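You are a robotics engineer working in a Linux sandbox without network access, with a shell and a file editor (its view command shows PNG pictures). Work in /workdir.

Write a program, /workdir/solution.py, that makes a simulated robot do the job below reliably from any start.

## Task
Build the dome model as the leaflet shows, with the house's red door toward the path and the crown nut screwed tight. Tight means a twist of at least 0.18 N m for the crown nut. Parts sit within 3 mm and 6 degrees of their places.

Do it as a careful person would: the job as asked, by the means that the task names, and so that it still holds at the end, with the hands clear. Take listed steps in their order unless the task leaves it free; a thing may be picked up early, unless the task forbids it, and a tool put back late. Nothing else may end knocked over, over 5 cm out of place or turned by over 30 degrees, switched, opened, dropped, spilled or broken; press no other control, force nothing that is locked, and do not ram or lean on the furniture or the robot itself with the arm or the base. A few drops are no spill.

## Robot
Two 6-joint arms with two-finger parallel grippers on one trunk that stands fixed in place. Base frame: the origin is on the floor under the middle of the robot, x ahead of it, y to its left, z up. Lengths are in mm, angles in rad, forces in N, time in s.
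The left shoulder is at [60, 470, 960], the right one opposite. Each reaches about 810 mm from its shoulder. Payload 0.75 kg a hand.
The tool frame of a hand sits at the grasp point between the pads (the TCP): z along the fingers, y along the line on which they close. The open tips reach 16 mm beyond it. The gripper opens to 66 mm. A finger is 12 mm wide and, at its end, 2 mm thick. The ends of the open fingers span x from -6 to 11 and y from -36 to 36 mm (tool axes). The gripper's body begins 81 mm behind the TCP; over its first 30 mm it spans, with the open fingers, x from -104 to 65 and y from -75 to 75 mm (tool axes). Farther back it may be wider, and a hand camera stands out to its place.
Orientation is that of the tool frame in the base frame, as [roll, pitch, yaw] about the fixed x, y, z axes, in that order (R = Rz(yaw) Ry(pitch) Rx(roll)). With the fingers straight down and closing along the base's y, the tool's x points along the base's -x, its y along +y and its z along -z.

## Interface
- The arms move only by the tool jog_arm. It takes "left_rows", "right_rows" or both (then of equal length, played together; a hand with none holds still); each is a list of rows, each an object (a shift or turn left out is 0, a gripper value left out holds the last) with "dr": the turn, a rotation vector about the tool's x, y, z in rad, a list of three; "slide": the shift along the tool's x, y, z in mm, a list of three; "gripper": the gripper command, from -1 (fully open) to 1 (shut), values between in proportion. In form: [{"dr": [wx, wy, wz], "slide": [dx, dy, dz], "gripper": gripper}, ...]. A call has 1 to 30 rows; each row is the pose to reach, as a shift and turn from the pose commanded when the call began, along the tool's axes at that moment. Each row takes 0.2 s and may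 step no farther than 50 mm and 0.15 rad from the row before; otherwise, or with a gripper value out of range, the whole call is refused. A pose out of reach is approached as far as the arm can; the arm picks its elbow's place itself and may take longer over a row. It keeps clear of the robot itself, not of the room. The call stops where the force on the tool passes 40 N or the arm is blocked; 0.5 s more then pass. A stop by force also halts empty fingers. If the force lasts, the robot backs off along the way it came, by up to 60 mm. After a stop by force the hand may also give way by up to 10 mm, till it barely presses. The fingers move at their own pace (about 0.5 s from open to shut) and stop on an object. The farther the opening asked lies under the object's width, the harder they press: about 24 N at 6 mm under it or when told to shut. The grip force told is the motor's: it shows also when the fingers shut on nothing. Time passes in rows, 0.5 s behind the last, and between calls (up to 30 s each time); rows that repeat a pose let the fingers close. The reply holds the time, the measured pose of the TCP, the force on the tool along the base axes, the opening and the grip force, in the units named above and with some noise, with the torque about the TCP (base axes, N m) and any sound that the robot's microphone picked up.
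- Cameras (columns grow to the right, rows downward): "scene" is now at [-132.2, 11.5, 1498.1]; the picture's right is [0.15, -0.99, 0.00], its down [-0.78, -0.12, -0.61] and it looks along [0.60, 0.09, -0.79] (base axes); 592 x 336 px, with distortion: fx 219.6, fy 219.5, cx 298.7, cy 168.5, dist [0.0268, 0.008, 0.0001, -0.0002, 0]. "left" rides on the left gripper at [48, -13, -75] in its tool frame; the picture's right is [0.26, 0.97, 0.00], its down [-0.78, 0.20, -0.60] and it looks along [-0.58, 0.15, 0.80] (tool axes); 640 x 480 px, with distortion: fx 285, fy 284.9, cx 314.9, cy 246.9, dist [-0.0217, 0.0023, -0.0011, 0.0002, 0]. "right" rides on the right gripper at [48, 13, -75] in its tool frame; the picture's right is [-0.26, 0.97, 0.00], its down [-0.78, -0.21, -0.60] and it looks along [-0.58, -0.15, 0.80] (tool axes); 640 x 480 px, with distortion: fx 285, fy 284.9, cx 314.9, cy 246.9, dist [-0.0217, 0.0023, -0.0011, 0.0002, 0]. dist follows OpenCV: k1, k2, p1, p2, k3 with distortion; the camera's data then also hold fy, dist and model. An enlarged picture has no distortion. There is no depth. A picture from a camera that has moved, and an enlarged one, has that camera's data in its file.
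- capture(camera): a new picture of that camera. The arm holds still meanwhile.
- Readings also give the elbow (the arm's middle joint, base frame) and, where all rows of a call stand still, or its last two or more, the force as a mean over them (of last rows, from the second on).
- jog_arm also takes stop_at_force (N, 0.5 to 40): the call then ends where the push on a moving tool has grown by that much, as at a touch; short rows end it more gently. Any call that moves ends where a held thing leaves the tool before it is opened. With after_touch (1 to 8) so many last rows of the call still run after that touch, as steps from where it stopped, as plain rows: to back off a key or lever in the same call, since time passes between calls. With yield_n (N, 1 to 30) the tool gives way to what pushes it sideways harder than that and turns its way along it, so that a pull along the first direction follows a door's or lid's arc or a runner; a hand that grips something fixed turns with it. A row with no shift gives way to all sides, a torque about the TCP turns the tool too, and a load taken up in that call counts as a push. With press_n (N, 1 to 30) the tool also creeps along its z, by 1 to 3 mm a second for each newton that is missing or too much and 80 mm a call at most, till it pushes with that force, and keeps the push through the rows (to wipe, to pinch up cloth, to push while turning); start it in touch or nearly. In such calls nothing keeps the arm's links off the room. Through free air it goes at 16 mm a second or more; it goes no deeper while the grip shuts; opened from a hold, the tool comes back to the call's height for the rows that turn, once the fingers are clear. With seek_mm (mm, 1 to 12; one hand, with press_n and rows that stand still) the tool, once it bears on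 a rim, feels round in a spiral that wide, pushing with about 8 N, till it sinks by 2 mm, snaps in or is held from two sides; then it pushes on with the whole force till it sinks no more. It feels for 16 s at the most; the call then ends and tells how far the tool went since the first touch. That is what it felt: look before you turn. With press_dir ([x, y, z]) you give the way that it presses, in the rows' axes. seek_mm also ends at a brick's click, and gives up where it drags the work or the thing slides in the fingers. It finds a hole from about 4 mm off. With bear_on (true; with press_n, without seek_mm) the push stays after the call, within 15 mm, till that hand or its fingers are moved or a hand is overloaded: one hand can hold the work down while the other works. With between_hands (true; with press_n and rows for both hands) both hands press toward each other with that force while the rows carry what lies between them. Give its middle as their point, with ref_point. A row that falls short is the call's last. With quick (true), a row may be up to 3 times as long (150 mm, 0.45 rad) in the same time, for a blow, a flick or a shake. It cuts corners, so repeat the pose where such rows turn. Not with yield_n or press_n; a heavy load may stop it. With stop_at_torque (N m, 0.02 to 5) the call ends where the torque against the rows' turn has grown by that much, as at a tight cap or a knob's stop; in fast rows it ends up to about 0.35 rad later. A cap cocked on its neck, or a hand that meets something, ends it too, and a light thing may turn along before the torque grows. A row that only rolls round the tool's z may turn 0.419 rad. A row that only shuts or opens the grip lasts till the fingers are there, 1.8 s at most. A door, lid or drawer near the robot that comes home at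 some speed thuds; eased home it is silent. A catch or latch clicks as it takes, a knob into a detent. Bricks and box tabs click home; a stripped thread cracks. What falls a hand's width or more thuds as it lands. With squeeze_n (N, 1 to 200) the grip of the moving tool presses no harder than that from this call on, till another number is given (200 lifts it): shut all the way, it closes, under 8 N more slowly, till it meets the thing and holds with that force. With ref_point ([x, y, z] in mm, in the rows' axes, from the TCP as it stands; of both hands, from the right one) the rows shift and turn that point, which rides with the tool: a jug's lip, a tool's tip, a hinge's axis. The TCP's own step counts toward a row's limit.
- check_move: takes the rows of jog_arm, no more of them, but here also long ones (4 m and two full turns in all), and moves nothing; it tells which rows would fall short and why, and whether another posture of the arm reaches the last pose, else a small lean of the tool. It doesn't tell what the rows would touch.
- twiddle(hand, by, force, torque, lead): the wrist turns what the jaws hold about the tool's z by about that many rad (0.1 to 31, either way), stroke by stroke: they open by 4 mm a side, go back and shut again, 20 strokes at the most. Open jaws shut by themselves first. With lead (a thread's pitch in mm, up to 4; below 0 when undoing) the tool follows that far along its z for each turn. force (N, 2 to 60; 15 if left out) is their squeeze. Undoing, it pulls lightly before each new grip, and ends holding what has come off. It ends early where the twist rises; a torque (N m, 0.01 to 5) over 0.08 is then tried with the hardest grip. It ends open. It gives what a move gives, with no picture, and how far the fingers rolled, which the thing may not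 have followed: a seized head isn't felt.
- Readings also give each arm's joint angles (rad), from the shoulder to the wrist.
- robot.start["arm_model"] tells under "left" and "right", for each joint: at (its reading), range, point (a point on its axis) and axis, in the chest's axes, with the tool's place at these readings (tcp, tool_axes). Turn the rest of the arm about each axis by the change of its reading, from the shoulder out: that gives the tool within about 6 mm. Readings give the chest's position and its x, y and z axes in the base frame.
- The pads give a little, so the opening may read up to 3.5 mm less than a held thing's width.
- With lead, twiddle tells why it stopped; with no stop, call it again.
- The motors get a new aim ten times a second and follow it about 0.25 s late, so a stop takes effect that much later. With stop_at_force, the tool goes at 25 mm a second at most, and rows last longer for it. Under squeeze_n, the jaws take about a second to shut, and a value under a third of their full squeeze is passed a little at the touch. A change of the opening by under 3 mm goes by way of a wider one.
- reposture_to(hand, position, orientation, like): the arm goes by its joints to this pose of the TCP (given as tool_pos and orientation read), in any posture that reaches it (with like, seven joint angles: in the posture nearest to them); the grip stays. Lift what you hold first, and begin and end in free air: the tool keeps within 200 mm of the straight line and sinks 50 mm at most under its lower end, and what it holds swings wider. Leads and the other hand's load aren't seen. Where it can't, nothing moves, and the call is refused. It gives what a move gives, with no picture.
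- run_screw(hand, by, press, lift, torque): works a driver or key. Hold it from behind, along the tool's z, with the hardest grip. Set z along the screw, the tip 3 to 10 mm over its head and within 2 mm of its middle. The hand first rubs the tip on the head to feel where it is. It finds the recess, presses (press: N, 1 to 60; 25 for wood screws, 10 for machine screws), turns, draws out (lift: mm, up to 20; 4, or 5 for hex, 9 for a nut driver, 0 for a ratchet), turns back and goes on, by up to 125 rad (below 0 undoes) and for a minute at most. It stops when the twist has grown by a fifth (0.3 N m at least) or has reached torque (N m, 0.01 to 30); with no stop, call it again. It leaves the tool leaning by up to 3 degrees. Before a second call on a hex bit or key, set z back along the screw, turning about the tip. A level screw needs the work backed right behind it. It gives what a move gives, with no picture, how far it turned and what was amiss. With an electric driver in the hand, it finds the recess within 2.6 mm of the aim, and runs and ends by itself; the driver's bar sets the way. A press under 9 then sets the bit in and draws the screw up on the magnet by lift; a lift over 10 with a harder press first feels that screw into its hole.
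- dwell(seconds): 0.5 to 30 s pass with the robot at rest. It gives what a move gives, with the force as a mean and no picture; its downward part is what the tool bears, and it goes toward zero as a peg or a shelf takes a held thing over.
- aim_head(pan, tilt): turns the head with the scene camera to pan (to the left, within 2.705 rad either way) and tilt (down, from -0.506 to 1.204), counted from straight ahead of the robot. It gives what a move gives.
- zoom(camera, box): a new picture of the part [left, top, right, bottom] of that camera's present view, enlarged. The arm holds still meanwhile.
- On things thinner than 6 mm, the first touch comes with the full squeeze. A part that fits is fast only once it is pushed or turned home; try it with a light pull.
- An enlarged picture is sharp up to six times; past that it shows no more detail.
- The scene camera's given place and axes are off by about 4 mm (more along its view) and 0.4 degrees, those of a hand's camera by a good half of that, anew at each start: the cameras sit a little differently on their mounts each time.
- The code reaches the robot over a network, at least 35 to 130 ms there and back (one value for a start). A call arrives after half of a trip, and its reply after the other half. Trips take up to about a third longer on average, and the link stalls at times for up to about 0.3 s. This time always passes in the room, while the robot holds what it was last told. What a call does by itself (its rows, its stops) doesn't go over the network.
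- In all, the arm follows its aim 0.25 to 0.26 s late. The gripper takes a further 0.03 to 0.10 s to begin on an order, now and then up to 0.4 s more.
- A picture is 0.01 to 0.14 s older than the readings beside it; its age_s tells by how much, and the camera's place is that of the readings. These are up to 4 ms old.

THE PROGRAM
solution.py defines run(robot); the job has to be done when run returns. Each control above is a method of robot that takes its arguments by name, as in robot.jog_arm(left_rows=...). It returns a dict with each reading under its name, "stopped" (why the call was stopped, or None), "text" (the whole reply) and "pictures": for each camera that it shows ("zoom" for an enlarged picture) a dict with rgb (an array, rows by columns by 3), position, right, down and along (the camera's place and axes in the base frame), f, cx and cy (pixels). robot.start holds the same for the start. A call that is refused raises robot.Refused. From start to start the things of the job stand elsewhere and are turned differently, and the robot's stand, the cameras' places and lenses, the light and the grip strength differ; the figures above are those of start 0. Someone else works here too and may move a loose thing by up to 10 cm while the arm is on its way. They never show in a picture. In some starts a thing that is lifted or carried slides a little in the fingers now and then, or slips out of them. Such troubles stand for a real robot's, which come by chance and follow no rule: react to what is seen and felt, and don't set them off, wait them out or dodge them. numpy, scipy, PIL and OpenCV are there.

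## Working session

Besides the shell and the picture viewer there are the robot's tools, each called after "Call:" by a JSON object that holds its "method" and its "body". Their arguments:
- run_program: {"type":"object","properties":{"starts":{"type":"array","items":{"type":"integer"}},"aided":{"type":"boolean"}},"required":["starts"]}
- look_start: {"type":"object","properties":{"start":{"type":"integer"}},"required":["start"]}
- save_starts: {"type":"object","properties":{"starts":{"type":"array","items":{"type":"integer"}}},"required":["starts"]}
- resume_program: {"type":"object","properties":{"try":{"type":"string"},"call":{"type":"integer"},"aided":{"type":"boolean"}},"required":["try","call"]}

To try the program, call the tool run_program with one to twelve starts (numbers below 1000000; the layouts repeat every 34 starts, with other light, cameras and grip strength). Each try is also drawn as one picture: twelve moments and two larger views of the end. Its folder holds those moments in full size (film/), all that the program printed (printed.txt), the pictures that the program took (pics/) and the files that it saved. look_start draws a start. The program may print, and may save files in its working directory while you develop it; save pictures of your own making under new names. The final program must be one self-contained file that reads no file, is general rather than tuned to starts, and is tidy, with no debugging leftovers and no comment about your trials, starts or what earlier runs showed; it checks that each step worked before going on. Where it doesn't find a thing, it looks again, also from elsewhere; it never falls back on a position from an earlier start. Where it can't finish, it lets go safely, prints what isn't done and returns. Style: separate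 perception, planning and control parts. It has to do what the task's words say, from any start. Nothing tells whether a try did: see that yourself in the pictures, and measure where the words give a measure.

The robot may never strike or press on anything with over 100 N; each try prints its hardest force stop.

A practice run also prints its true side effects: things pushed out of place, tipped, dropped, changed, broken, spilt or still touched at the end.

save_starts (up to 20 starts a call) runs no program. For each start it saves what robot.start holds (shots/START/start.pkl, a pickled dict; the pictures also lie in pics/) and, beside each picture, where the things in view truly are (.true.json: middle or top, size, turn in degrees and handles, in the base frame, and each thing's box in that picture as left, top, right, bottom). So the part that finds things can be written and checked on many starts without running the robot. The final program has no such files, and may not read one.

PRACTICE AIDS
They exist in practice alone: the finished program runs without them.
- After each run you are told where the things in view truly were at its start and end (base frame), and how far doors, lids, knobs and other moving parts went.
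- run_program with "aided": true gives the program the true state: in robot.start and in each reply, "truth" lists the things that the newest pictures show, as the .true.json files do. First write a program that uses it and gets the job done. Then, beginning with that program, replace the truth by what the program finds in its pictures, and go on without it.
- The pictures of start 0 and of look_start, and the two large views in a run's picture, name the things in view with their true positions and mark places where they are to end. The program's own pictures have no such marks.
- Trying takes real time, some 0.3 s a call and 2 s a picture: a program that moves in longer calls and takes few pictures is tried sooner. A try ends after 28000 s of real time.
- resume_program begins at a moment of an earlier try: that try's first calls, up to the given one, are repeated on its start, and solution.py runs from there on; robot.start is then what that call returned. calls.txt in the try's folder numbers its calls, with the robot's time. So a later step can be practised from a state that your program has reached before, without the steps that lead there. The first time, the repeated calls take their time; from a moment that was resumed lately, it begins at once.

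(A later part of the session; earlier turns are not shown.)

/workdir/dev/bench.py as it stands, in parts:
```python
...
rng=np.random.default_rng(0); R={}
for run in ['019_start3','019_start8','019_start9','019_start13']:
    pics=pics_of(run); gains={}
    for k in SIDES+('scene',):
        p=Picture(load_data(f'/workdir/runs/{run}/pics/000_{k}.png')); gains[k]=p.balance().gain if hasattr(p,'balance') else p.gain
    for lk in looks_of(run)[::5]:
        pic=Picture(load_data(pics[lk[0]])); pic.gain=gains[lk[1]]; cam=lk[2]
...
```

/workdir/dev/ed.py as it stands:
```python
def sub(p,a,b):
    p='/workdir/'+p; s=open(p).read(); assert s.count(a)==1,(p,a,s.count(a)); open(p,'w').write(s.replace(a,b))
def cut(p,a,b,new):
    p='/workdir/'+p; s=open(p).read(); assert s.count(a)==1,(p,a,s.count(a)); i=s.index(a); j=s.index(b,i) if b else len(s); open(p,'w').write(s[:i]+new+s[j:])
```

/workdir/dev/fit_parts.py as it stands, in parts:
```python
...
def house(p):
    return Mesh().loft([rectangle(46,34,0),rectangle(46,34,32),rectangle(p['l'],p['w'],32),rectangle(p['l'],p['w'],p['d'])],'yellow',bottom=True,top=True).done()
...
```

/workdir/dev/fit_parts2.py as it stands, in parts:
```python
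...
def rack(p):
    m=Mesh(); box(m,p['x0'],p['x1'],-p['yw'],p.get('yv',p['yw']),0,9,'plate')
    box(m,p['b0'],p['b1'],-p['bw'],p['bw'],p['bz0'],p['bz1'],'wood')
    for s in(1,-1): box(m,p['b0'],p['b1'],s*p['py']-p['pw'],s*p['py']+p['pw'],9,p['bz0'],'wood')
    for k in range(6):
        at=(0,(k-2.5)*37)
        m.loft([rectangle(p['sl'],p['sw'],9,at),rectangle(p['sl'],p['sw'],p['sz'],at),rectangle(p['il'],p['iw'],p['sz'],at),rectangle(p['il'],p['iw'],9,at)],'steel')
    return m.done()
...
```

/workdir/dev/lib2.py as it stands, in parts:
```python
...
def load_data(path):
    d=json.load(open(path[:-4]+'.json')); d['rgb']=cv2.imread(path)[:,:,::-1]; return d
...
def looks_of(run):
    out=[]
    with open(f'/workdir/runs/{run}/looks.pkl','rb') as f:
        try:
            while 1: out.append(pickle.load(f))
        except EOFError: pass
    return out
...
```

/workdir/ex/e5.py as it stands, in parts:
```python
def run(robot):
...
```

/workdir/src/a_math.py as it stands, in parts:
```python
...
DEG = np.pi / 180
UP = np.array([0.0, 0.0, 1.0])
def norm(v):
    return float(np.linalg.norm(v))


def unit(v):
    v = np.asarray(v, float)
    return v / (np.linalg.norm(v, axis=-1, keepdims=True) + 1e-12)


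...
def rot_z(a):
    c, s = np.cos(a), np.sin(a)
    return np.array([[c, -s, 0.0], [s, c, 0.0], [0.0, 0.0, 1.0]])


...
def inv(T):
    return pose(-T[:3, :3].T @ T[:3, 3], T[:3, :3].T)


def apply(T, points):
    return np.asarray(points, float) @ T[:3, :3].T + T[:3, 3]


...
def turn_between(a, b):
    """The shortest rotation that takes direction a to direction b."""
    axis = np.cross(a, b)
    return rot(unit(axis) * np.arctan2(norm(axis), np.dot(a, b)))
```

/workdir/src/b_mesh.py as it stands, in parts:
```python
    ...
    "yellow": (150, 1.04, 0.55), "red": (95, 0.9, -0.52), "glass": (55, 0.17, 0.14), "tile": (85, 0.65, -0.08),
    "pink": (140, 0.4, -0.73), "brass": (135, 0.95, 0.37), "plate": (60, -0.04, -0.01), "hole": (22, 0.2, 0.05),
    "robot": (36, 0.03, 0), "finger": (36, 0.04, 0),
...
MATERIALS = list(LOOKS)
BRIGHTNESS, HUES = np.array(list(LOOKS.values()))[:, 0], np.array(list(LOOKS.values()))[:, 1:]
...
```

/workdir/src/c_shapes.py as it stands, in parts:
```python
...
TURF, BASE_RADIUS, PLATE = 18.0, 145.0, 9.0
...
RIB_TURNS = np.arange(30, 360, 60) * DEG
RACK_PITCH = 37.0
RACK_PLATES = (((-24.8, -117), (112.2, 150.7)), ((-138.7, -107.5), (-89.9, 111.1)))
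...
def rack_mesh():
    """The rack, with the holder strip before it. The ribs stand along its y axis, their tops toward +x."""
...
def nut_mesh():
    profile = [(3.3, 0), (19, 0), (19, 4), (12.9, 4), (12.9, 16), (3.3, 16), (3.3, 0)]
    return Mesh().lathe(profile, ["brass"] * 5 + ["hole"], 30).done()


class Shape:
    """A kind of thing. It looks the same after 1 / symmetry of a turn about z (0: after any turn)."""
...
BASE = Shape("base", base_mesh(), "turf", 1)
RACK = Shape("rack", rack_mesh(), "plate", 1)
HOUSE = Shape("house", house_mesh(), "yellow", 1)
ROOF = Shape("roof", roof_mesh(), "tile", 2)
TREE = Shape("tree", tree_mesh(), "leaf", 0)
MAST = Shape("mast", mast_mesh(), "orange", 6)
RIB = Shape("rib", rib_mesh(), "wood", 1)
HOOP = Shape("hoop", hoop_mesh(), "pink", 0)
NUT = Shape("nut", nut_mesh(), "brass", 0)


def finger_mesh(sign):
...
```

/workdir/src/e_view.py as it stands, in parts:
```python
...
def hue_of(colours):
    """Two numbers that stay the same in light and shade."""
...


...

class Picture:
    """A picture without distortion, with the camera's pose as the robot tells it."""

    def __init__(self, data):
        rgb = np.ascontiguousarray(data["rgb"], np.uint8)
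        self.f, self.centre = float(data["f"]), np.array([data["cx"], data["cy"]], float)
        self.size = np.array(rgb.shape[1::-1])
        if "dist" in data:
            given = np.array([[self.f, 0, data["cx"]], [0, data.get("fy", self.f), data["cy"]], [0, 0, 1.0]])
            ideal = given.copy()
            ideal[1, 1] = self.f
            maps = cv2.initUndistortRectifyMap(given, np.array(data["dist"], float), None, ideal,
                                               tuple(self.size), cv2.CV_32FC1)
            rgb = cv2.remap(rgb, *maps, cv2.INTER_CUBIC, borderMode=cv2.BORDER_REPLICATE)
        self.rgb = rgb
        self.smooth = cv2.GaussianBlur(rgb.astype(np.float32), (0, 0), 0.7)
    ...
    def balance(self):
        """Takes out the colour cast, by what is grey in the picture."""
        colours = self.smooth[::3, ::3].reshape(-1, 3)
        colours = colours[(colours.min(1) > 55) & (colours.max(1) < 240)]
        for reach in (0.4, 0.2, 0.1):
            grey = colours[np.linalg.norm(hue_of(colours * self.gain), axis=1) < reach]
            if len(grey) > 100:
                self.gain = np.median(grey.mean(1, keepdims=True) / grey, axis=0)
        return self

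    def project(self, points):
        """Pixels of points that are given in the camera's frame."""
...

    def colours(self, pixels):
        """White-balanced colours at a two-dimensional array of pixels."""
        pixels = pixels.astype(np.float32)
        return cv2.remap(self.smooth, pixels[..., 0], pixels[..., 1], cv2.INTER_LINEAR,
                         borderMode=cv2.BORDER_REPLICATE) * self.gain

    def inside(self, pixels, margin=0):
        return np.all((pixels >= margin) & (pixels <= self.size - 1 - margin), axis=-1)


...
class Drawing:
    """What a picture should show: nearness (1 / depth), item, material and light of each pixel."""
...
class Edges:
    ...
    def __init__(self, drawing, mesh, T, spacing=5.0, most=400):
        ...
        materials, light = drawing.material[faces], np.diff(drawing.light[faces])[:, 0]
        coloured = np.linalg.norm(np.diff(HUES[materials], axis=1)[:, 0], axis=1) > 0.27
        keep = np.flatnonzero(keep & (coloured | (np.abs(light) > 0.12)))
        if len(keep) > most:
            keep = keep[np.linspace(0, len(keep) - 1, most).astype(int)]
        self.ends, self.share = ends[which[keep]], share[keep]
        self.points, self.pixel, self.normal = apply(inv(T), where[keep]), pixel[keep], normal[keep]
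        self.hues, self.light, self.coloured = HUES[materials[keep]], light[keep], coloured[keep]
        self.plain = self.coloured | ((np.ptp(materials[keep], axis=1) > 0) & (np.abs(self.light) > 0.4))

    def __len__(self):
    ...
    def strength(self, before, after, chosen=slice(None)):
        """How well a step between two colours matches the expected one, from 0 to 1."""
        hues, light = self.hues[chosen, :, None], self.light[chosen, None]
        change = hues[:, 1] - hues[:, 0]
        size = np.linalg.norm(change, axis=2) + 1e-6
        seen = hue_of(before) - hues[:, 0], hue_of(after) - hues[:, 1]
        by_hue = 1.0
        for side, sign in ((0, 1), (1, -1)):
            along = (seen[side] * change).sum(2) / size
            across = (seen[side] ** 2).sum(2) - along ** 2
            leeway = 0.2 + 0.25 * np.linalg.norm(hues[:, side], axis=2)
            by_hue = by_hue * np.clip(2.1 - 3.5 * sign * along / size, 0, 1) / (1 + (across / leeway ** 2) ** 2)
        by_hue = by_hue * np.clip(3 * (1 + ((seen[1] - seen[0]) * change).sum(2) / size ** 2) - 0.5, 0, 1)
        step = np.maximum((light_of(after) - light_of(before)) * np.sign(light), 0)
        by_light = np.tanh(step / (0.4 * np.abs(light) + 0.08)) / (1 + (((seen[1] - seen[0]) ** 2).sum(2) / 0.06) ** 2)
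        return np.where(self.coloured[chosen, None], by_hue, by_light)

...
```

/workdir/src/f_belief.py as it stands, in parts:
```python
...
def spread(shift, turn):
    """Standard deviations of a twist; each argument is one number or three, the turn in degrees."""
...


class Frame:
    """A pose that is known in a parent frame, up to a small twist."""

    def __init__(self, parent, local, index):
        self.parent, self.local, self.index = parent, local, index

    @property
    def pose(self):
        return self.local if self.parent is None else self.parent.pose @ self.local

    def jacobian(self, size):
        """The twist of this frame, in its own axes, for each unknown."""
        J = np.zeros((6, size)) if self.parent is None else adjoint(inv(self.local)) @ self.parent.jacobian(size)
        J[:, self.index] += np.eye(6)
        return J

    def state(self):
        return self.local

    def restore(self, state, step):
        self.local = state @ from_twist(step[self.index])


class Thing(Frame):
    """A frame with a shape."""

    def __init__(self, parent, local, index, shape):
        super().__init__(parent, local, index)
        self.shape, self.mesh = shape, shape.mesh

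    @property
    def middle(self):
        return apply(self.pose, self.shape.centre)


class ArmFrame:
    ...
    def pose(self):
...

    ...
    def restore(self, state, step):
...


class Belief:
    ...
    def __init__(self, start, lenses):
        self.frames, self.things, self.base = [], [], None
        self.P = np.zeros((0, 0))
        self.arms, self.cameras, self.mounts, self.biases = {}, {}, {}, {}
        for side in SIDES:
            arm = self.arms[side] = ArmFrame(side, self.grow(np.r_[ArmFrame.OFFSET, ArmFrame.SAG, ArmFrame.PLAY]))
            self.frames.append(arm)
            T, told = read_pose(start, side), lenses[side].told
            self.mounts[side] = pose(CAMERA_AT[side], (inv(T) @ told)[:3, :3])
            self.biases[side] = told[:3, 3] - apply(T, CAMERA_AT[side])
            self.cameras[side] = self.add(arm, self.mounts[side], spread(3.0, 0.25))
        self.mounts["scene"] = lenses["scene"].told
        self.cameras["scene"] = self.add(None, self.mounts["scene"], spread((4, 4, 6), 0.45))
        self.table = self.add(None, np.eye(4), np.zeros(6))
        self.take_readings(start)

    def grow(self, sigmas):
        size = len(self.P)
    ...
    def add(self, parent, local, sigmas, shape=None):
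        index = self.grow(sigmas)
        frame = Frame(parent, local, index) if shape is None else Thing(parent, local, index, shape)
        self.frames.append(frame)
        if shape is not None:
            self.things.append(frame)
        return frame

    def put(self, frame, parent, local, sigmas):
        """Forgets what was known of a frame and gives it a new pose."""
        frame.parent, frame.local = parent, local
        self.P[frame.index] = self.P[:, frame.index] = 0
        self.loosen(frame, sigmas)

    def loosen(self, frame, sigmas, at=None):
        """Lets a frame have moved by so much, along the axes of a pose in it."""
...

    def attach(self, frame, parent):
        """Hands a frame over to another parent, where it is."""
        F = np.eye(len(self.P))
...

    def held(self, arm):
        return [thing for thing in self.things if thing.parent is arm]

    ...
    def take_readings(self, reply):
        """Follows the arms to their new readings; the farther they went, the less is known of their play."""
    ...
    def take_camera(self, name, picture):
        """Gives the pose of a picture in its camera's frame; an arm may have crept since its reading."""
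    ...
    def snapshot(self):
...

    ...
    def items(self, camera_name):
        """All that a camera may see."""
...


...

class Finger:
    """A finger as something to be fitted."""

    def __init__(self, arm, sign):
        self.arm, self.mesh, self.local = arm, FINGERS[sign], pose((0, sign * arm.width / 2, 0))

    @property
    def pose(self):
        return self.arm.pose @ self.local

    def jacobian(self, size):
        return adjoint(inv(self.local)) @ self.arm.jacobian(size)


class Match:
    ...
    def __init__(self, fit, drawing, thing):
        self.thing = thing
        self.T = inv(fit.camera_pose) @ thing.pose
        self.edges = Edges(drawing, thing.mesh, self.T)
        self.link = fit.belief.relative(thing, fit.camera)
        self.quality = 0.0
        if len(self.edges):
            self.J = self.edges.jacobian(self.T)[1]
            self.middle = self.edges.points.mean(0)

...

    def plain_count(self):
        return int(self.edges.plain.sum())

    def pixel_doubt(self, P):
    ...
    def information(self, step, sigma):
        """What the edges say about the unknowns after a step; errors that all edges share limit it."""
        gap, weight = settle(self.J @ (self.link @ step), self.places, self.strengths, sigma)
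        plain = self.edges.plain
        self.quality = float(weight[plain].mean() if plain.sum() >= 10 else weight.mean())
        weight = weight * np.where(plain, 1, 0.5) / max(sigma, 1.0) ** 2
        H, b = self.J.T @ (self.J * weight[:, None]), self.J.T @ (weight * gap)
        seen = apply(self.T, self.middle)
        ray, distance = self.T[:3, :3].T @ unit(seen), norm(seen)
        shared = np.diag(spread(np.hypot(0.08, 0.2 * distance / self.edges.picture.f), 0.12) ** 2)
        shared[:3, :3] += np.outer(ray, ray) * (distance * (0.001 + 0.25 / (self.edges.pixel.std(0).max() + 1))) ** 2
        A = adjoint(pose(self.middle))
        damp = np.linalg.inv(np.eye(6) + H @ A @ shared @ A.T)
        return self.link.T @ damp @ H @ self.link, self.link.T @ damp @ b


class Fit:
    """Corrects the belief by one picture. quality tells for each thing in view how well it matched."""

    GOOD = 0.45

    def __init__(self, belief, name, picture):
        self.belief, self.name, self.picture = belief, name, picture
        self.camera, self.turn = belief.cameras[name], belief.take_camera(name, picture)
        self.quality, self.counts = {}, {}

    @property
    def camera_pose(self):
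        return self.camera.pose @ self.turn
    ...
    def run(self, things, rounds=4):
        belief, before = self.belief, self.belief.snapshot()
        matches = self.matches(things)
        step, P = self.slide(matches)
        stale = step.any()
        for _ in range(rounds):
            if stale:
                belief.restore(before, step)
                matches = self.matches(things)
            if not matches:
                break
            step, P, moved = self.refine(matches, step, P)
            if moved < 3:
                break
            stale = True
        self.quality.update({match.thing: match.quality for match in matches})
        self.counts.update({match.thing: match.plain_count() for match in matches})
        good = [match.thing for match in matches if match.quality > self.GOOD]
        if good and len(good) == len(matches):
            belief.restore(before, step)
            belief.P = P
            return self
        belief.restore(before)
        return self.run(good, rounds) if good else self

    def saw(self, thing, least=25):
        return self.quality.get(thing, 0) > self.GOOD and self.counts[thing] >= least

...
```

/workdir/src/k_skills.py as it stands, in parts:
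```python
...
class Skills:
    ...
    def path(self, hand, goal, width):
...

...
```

```bash
cd /workdir; python3 - <<'P'
import sys; sys.path.insert(0,'dev')
from ed import *
sub('src/b_mesh.py','"hole": (22, 0.2, 0.05)','"hole": (22, 0.85, 0.2)')
sub('src/e_view.py','''        self.plain = self.coloured | ((np.ptp(materials[keep], axis=1) > 0) & (np.abs(self.light) > 0.4))
''','''        self.akin = (self.hues[:, :, 0].min(1) > 0.5) & (np.ptp(self.hues[:, :, 1], axis=1) < 0.4)
        self.mixed = np.ptp(materials[keep], axis=1) > 0
        self.plain = (self.coloured & ~self.akin) | (self.mixed & (np.abs(self.light) > 0.5))
''')
sub('src/e_view.py','''        by_light = np.tanh(step / (0.4 * np.abs(light) + 0.08)) / (1 + (((seen[1] - seen[0]) ** 2).sum(2) / 0.06) ** 2)
''','''        leeway = np.where(self.mixed & self.akin, 0.5, 0.06)[chosen, None]
        by_light = np.tanh(step / (0.4 * np.abs(light) + 0.08)) / (1 + (((seen[1] - seen[0]) ** 2).sum(2) / leeway) ** 2)
''')
sub('dev/bench.py',"['019_start3','019_start8','019_start9','019_start13']","['019_start3','019_start8','019_start9','019_start13','021_start8','024_start3']")
sub('dev/bench.py',"looks_of(run)[::5]","looks_of(run)[::5 if run<'02' else 1]")
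sub('dev/bench.py',"p=Picture(load_data(f'/workdir/runs/{run}/pics/000_{k}.png'))","p=Picture(load_data(f'/workdir/runs/019{run[3:]}/pics/000_{k}.png'))")
P
cd dev; python3 bench.py; python3 why.py nut,mast 021_start8:402 021_start8:410 021_start8:416 024_start3:513 024_start3:527 024_start3:536 | cut -c1-40
```

```text
  base 93 q [0.55 0.62 0.77 0.84] false [0.13 0.63 0.76] px [0.07 0.24] worst [(8, 119, 0.51), (9, 157, 0.52), (9, 61, 0.53)]
  hoop 12 q [0.76 0.77 0.84 0.85] false [0.27 0.79 0.83] px [0.12 0.19] worst [(3, 510, 0.76), (3, 532, 0.76), (8, 394, 0.79)]
 house 12 q [0.45 0.59 0.8  0.86] false [0.   0.06 0.1 ] px [0.27 0.67] worst [(9, 22, 0.37), (3, 104, 0.59), (3, 69, 0.64)]
  roof 14 q [0.64 0.75 0.8  0.85] false [0.05 0.19 0.33] px [0.16 0.34] worst [(3, 69, 0.58), (13, 60, 0.75), (9, 141, 0.76)]
  tree 16 q [0.69 0.76 0.81 0.85] false [0.   0.04 0.04] px [0.24 0.38] worst [(9, 89, 0.64), (3, 162, 0.74), (3, 117, 0.78)]
  mast 61 q [0.5  0.61 0.79 0.85] false [0.02 0.34 0.56] px [0.21 1.12] worst [(3, 550, 0.2), (3, 513, 0.44), (3, 555, 0.51)]
   rib 37 q [0.56 0.64 0.81 0.84] false [0.03 0.42 0.65] px [0.22 0.53] worst [(9, 406, 0.18), (13, 224, 0.56), (9, 322, 0.56)]
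   nut 44 q [0.31 0.36 0.56 0.78] false [0.01 0.06 0.09] px [0.27 0.44] worst [(3, 550, 0.07), (3, 575, 0.31), (3, 580, 0.32)]
021_start8 402  mast 0.69 nut 0.56 | bra
021_start8 410  mast 0.84 nut 0.36 | bra
021_start8 416  mast 0.70 nut 0.54 | bra
024_start3 513  mast 0.43 nut 0.63 | bra
024_start3 527  mast 0.80 nut 0.39 | bra
024_start3 536  mast 0.63 nut 0.35 | bra
```

```bash
cd /workdir; cp -r src /tmp/src_before_find; python3 - <<'P'
import sys; sys.path.insert(0,'dev')
from ed import *
# ---- lens / picture
sub('src/e_view.py','''class Picture:
    """A picture without distortion, with the camera's pose as the robot tells it."""

    def __init__(self, data):
        rgb = np.ascontiguousarray(data["rgb"], np.uint8)
        self.f, self.centre = float(data["f"]), np.array([data["cx"], data["cy"]], float)
        self.size = np.array(rgb.shape[1::-1])
''','''class Lens:
    """A camera without distortion."""

    def __init__(self, size, f, centre):
        self.size, self.f, self.centre = np.array(size), float(f), np.array(centre, float)

    def project(self, points):
        """Pixels of points that are given in the camera's frame."""
        return self.f * points[..., :2] / np.maximum(points[..., 2:], 1e-3) + self.centre

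    def rays(self, pixels):
        xy = (np.asarray(pixels, float) - self.centre) / self.f
        return np.concatenate([xy, np.ones(xy.shape[:-1] + (1,))], -1)

    def inside(self, pixels, margin=0):
        return np.all((pixels >= margin) & (pixels <= self.size - 1 - margin), axis=-1)


class Picture(Lens):
    """A picture freed of its distortion, with the camera's pose as the robot tells it."""

    def __init__(self, data):
        rgb = np.ascontiguousarray(data["rgb"], np.uint8)
        super().__init__(rgb.shape[1::-1], data["f"], (data["cx"], data["cy"]))
''')
cut('src/e_view.py','''        return self

    def project(self, points):''','    def colours(','        return self\n\n')
sub('src/e_view.py','''                         borderMode=cv2.BORDER_REPLICATE) * self.gain

    def inside(self, pixels, margin=0):
        return np.all((pixels >= margin) & (pixels <= self.size - 1 - margin), axis=-1)
''','''                         borderMode=cv2.BORDER_REPLICATE) * self.gain
''')
# ---- belief: kit
sub('src/f_belief.py','''    """A frame with a shape."""

    def __init__(self, parent, local, index, shape):
        super().__init__(parent, local, index)
        self.shape, self.mesh = shape, shape.mesh
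''','''    """A frame with a shape. It counts as long as it is found, together with all that it stands on."""

    def __init__(self, parent, local, index, shape):
        super().__init__(parent, local, index)
        self.shape, self.mesh, self.found = shape, shape.mesh, False

    @property
    def carriers(self):
        return [self.parent, *self.parent.carriers] if isinstance(self.parent, Thing) else []

    @property
    def known(self):
        return all(thing.found for thing in [self, *self.carriers])
''')
sub('src/f_belief.py','self.frames, self.things, self.base = [], [], None','self.frames = []')
sub('src/f_belief.py','''        self.take_readings(start)

    def grow''','''        self.kit = [self.add(self.table, np.eye(4), np.zeros(6), shape) for shape in KIT]
        self.base, self.rack = self.kit[:2]
        for k, rib in enumerate(self.all_of(RIB)):
            self.put(rib, self.rack, pose((0, (k - 2.5) * RACK_PITCH, PLATE), rot_z(np.pi)), spread((1, 1, 0.3), 1))
        self.take_readings(start)

    @property
    def things(self):
        return [thing for thing in self.kit if thing.known]

    def all_of(self, shape):
        return [thing for thing in self.kit if thing.shape is shape]

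    def grow''')
sub('src/f_belief.py','''        if shape is not None:
            self.things.append(frame)
''','')
sub('src/f_belief.py','''        frame.parent, frame.local = parent, local
        self.P[frame.index] = self''','''        frame.parent, frame.local, frame.found = parent, local, True
        self.P[frame.index] = self''')
sub('src/f_belief.py','''    def held(self, arm):''','''    def lose(self, thing):
        if thing.parent in self.arms.values():
            self.attach(thing, self.table)
        thing.found = False

    def held(self, arm):''')
sub('src/f_belief.py','''        self.quality = 0.0
        if len(self.edges):''','''        self.quality = self.overall = 0.0
        if len(self.edges):''')
sub('src/f_belief.py','''    def plain_count(self):
        return int(self.edges.plain.sum())
''','''    @property
    def good(self):
        return self.quality > LEAST_QUALITY.get(self.thing.mesh, 0.45)

    def plain_count(self):
        return int(self.edges.plain.sum())
''')
sub('src/f_belief.py','''        self.quality = float(weight[plain].mean() if plain.sum() >= 10 else weight.mean())
''','''        self.overall = float(weight.mean())
        self.quality = float(weight[plain].mean()) if plain.sum() >= 10 else self.overall
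''')
sub('src/f_belief.py','''class Finger:''','''LEAST_QUALITY = {NUT.mesh: 0.25, HOUSE.mesh: 0.35, TREE.mesh: 0.35}


class Finger:''')
sub('src/f_belief.py','''    """Corrects the belief by one picture. quality tells for each thing in view how well it matched."""

    GOOD = 0.45
''','''    """Corrects the belief by one picture; results holds the match of each thing in view."""
''')
sub('src/f_belief.py','self.quality, self.counts = {}, {}','self.results = {}')
sub('src/f_belief.py','''        self.quality.update({match.thing: match.quality for match in matches})
        self.counts.update({match.thing: match.plain_count() for match in matches})
        good = [match.thing for match in matches if match.quality > self.GOOD]
''','''        self.results.update({match.thing: match for match in matches})
        good = [match.thing for match in matches if match.good]
''')
cut('src/f_belief.py','    def saw(self, thing, least=25):',None,'''    def showed(self, thing, least):
        """The thing should show with at least so many plain edge points."""
        return thing in self.results and self.results[thing].plain_count() >= least

    def saw(self, thing, least=20):
        return self.showed(thing, least) and self.results[thing].good

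    def missed(self, thing, least=25):
        """The thing should have shown, and there is hardly a trace of it."""
        return self.showed(thing, least) and self.results[thing].quality < 0.17
''')
sub('src/c_shapes.py','''NUT = Shape("nut", nut_mesh(), "brass", 0)
''','''NUT = Shape("nut", nut_mesh(), "brass", 0)
KIT = [BASE, RACK, HOOP, TREE, TREE, MAST, HOUSE, ROOF, NUT] + 6 * [RIB]
''')
sub('src/c_shapes.py','RACK = Shape("rack", rack_mesh(), "plate", 1)','RACK = Shape("rack", rack_mesh(), "wood", 1)')
sub('src/c_shapes.py','''RACK_PITCH = 37.0''','''STUD_TOP, THREAD_START, THREAD_END, PITCH = 151.0, 144.15, 138.2, 1.0
RACK_PITCH = 37.0''')
P
cat > src/g_find.py <<'P'
# =============================================================================
# Perception: finding things whose pose is not known
# =============================================================================

COLOURED = np.flatnonzero((np.linalg.norm(HUES, axis=1) > 0.3) & (BRIGHTNESS > 50))


def likeness(hues, material):
    """How like a coloured material each of some hues is, from 0 to 1."""
    own, size = HUES[material], norm(HUES[material])
    along, across = hues @ own / size ** 2, hues @ (own[1], -own[0]) / size
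    return np.clip(np.minimum(4 * along - 1.4, 4.5 - 2.5 * along), 0, 1) / (1 + (across / (0.09 + 0.1 * size)) ** 4)


@functools.lru_cache(None)
def rest_poses(shape):
    """The ways in which a shape can stand or lie on the plane z = 0, with its middle over the origin; upright first."""
    points, weight = shape.mesh.points, shape.cloud.mean(0)
    hull, downs = ConvexHull(points), [] if shape is RIB else [-UP]
    turns = [rot_z(k * 2 * np.pi / (shape.symmetry or 60)) for k in range(shape.symmetry or 60)]
    for plane in hull.equations if shape not in (BASE, RACK, HOOP) else ():
        down, height = plane[:3], -(plane[:3] @ weight + plane[3])
        under = weight + down * height
        stable = (hull.equations @ np.append(under, 1)).max() < 1e-3 and (shape is not RIB or abs(down[1]) > 0.9)
        if stable and all((turn @ down) @ other < 0.97 for turn in turns for other in downs):
            downs.append(down)
    tilts = [np.diag([1.0, -1, -1]) if down[2] > 0.9999 else turn_between(down, -UP) for down in downs]
    return [pose((*-(R @ shape.centre)[:2], -(points @ R[2]).min()), R) for R in tilts]


def support_height(belief, point):
    """How high above the table a thing stands at a point."""
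    if belief.base.known and norm(apply(inv(belief.base.pose), point)[:2]) < BASE_RADIUS:
        return TURF
    xy = apply(inv(belief.rack.pose), point)[:2]
    return PLATE * (belief.rack.known and any(np.all((low < xy) & (xy < high)) for low, high in RACK_PLATES))


class Search:
    """Looks for a thing in a picture by its colours and outline, where the known things do not explain them."""

    def __init__(self, belief, name, picture):
        self.belief, self.picture = belief, picture
        self.camera = belief.cameras[name].pose @ belief.take_camera(name, picture)
        self.known = Drawing(picture, self.camera, belief.items(name))
        self.hues = hue_of(picture.smooth * picture.gain)

    def explained(self, material):
        """Where a known thing of about this colour shows."""
        alike = likeness(HUES, material) > 0.15
        return cv2.dilate(alike[self.known.material[self.known.face]].astype(np.uint8), np.ones((5, 5))) > 0

    def blobs(self, shape):
        """The pixels of each patch in the colour of a shape, the largest first."""
        material = MATERIALS.index(shape.material)
        mask = (likeness(self.hues, material) > 0.5) & ~self.explained(material)
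        mask = cv2.morphologyEx(mask.astype(np.uint8), cv2.MORPH_CLOSE, np.ones((3, 3)))
        _, labels, stats, _ = cv2.connectedComponentsWithStats(mask)
        largest = 1 + np.argsort(-stats[1:, cv2.CC_STAT_AREA])[:25]
        return [np.argwhere(labels == i)[:, ::-1] for i in largest if stats[i, cv2.CC_STAT_AREA] > 12]

    def at_height(self, rays, z):
        """Where rays in the base's axes meet a level plane."""
        return self.camera[:3, 3] + rays * (z - self.camera[2, 3]) / np.minimum(rays[..., 2:], -0.02)

    def rays(self, pixels):
        return self.picture.rays(pixels) @ self.camera[:3, :3].T

    def turf_middle(self):
        """The middle of the largest patch of turf, at the distance at which it has the turf's size."""
        for pixels in self.blobs(BASE)[:1]:
            eye = self.camera[:3, 3]
            offsets = self.at_height(self.rays(pixels), eye[2] - 100) - eye
            middle, radius = cv2.minEnclosingCircle(offsets[:, :2].astype(np.float32))
            return eye + np.append(middle, -100) * (BASE_RADIUS - 5) / radius
        return None

    def spots(self, shape):
        """Points on the table at which there is enough of a shape's colour."""
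        spots, base = [], self.belief.base.pose[:3, 3]
        for pixels in self.blobs(shape):
            middle = (pixels.min(0) + pixels.max(0)) / 2
            point = self.at_height(self.rays(middle), self.belief.table.pose[2, 3] + min(shape.centre[2], 60))
            area = len(pixels) * (norm(point - self.camera[:3, 3]) / self.picture.f) ** 2
            within = 170 < point[0] < base[0] + 280 and abs(point[1] - base[1]) < 720
            if within and area > 120 and all(norm(point - spot) > 0.5 * shape.radius for spot in spots):
                spots.append(point)
        return spots

    def window(self, point, radius, size, materials):
        """A view straight at a ball of twice a radius: its lens, its pose and the evidence for each material.

        The evidence is 1 where the colour shows, -1 where it lacks and 0 where the picture cannot tell.
        """
        ray = point - self.camera[:3, 3]
        view = pose(self.camera[:3, 3], turn_between(self.camera[:3, 2], unit(ray)) @ self.camera[:3, :3])
        lens = Lens((4 * size + 1,) * 2, size * norm(ray) / radius, (2 * size,) * 2)
        rays = lens.rays(np.moveaxis(np.indices(lens.size)[::-1], 0, -1)) @ (inv(self.camera) @ view)[:3, :3].T
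        pixels = self.picture.project(rays)
        index, hues = self.known.index(pixels), hue_of(self.picture.colours(pixels))
        depth = apply(inv(self.camera), point)[2] - 0.4 * radius
        shows = self.picture.inside(pixels) & (self.known.nearness[index] * depth < 1)
        evidence = {}
        for material in materials:
            shown = np.where(shows, 2 * likeness(hues, material) - 1, 0)
            evidence[material] = np.where(self.explained(material)[index], np.minimum(shown, 0), shown).astype(np.float32)
        return lens, view, evidence

    def best_of(self, thing, rest, point, yaws):
        """Slides the outlines of a thing, turned by each yaw, over the picture: (score, yaw, its middle)."""
        belief, shape = self.belief, thing.shape
        riders = [other for other in belief.kit if thing in other.carriers and other.found]
        parts = [(part.mesh, inv(thing.pose) @ part.pose) for part in [thing, *riders]]
        materials = np.intersect1d(np.concatenate([mesh.materials for mesh, _ in parts]), COLOURED)
        floor = belief.table.pose[2, 3] + support_height(belief, point) * (shape not in (BASE, RACK))
        point = self.at_height(point - self.camera[:3, 3], floor + apply(rest, shape.centre)[2])
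        size = 50 if shape.radius > 70 else 26
        lens, view, evidence = self.window(point, 1.1 * shape.radius + 4, size, materials)
        small = Lens((2 * size + 1,) * 2, lens.f, (size, size))
        any_colour = np.maximum(np.maximum.reduce(list(evidence.values())), 0)
        best = (-np.inf, 0.0, point)
        for yaw in yaws:
            T = pose((*point[:2], floor), rot_z(yaw)) @ rest
            drawing = Drawing(small, view, [(mesh, T @ local) for mesh, local in parts])
            shown, covered = drawing.material[drawing.face], (drawing.face > 0).astype(np.uint8)
            rim = cv2.dilate(covered, np.ones((9, 9))) - cv2.dilate(covered, np.ones((3, 3)))
            pairs = [(-any_colour, rim)] + [(evidence[material], shown == material) for material in materials]
            scores = sum(cv2.matchTemplate(image, mask.astype(np.float32), cv2.TM_CCORR) for image, mask in pairs)
            _, score, _, at = cv2.minMaxLoc(scores)
            score /= np.isin(shown, materials).sum() + 1
            if score > best[0]:
                best = (score, yaw, self.at_height(view[:3, :3] @ lens.rays(np.add(at, size)), point[2]))
        return best

    def guesses(self, thing, point, rests):
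        """For each way of resting, the best (score, pose) of a thing near a point."""
        shape, guesses = thing.shape, []
        for rest in rests:
            symmetry = shape.symmetry if abs(rest[2, 2]) > 0.999 else 1
            yaws = np.arange(0, 360 / symmetry, 10) * DEG if symmetry else np.zeros(1)
            score, yaw, middle = self.best_of(thing, rest, point, yaws)
            if score > -0.1:
                score, yaw, middle = self.best_of(thing, rest, middle, yaw + np.arange(-4, 5) * 3 * DEG if symmetry else yaws)
            guesses.append((score, pose(middle - apply(rest, shape.centre)[2] * UP, rot_z(yaw)) @ rest))
        return guesses


def admit(belief, name, picture, thing, guesses):
    """Fits the best guesses of a thing's pose to a picture and keeps the best that holds; tells whether one did."""
    before, P, parent = belief.snapshot(), belief.P, thing.parent
    floor = 0.1 if thing.shape in (BASE, RACK) else 3
    best, outcome = 0.0, None
    for score, T in guesses:
        if score > max(0.25, max(guess[0] for guess in guesses) - 0.15):
            belief.P = P.copy()
            belief.put(thing, belief.table, inv(belief.table.pose) @ T, np.zeros(6))
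            tilt = floor / 3 if T[2, 2] > 0.999 else 3
            belief.loosen(thing, spread((5, 5, floor), (tilt, tilt, 5)), inv(T) @ pose(thing.middle))
            fit = Fit(belief, name, picture).run([thing])
            if fit.saw(thing, 14) and score + fit.results[thing].overall > best:
                best, outcome = score + fit.results[thing].overall, (belief.snapshot(), belief.P)
            belief.restore(before)
    thing.found = outcome is not None
    state, belief.P = outcome or (before, P)
    thing.parent = belief.table if thing.found else parent
    belief.restore(state)
    return thing.found


def door_side(fit, house):
    """1 if a picture shows the door where it is believed to be, -1 if on the other side, 0 if it cannot tell."""
    drawing = Drawing(fit.picture, fit.camera_pose, fit.belief.items(fit.name))
    T = inv(fit.camera_pose) @ house.pose
    for side in (1, -1):
        points = apply(T, [(x, -17 * side, z) for x in (-3, 0, 3) for z in range(10, 24, 2)])
        pixels = fit.picture.project(points)
        free = fit.picture.inside(pixels) & (np.abs(1 / (drawing.nearness[drawing.index(pixels)] + 1e-9) - points[:, 2]) < 5)
        if side * T[:3, 1] @ unit(points[0]) > 0.2 and free.sum() >= 9:
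            hues = hue_of(fit.picture.colours(pixels[None, free]))
            red, yellow = (likeness(hues, MATERIALS.index(name)).mean() for name in ("red", "yellow"))
            if abs(red - yellow) > 0.5:
                return side if red > yellow else -side
    return 0
P
cat > /tmp/t.py <<'P'
import sys; sys.path.insert(0,'/workdir/dev')
from lib2 import *
for sh in KIT[:10]:
    print(sh.name,sh.radius,[(np.round(-T[2,:3],2).tolist(),round(apply(T,sh.centre)[2],1)) for T in rest_poses(sh)])
P
python3 /tmp/t.py | sed 's/np.float64//g'
```

```text
base 146.5127980757995 [([-0.0, -0.0, -1.0], (21.0))]
rack 194.55735658154896 [([-0.0, -0.0, -1.0], (64.8))]
hoop 112.16059914247963 [([-0.0, -0.0, -1.0], (6.0))]
tree 30.76117683054405 [([-0.0, -0.0, -1.0], (30.5)), ([0.95, -0.15, -0.27], (11.9)), ([0.16, -0.99, -0.0], (12.9)), ([-0.0, -0.0, 1.0], (30.5))]
tree 30.76117683054405 [([-0.0, -0.0, -1.0], (30.5)), ([0.95, -0.15, -0.27], (11.9)), ([0.16, -0.99, -0.0], (12.9)), ([-0.0, -0.0, 1.0], (30.5))]
mast 76.06302211543618 [([-0.0, -0.0, -1.0], (75.5)), ([-0.0, -0.99, -0.16], (19.9)), ([0.7, -0.7, -0.15], (20.2)), ([0.99, -0.09, -0.15], (20.3)), ([-0.44, -0.26, 0.86], (65.9)), ([-0.25, -0.44, 0.86], (66.1)), ([-0.0, -0.0, 1.0], (75.5))]
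house 32.85 [([-0.0, -0.0, -1.0], (16.0)), ([1.0, -0.0, -0.0], (23.0)), ([-0.0, 1.0, -0.0], (17.2)), ([-1.0, -0.0, -0.0], (23.0)), ([-0.0, -0.0, 1.0], (16.0)), ([-0.0, -1.0, -0.0], (17.2))]
roof 32.668792447839266 [([-0.0, -0.0, -1.0], (13.0)), ([-0.0, 0.62, 0.78], (10.8)), ([-1.0, -0.0, -0.0], (25.0)), ([-0.0, -1.0, -0.0], (20.0)), ([-0.0, -0.0, 1.0], (13.0))]
nut 20.615528128088304 [([-0.0, -0.0, -1.0], (8.0)), ([0.89, 0.09, 0.45], (15.1)), ([-0.0, -0.0, 1.0], (8.0))]
rib 89.61255492396141 [([-0.0, -1.0, -0.0], (3.0)), ([-0.0, 1.0, -0.0], (3.0))]
```

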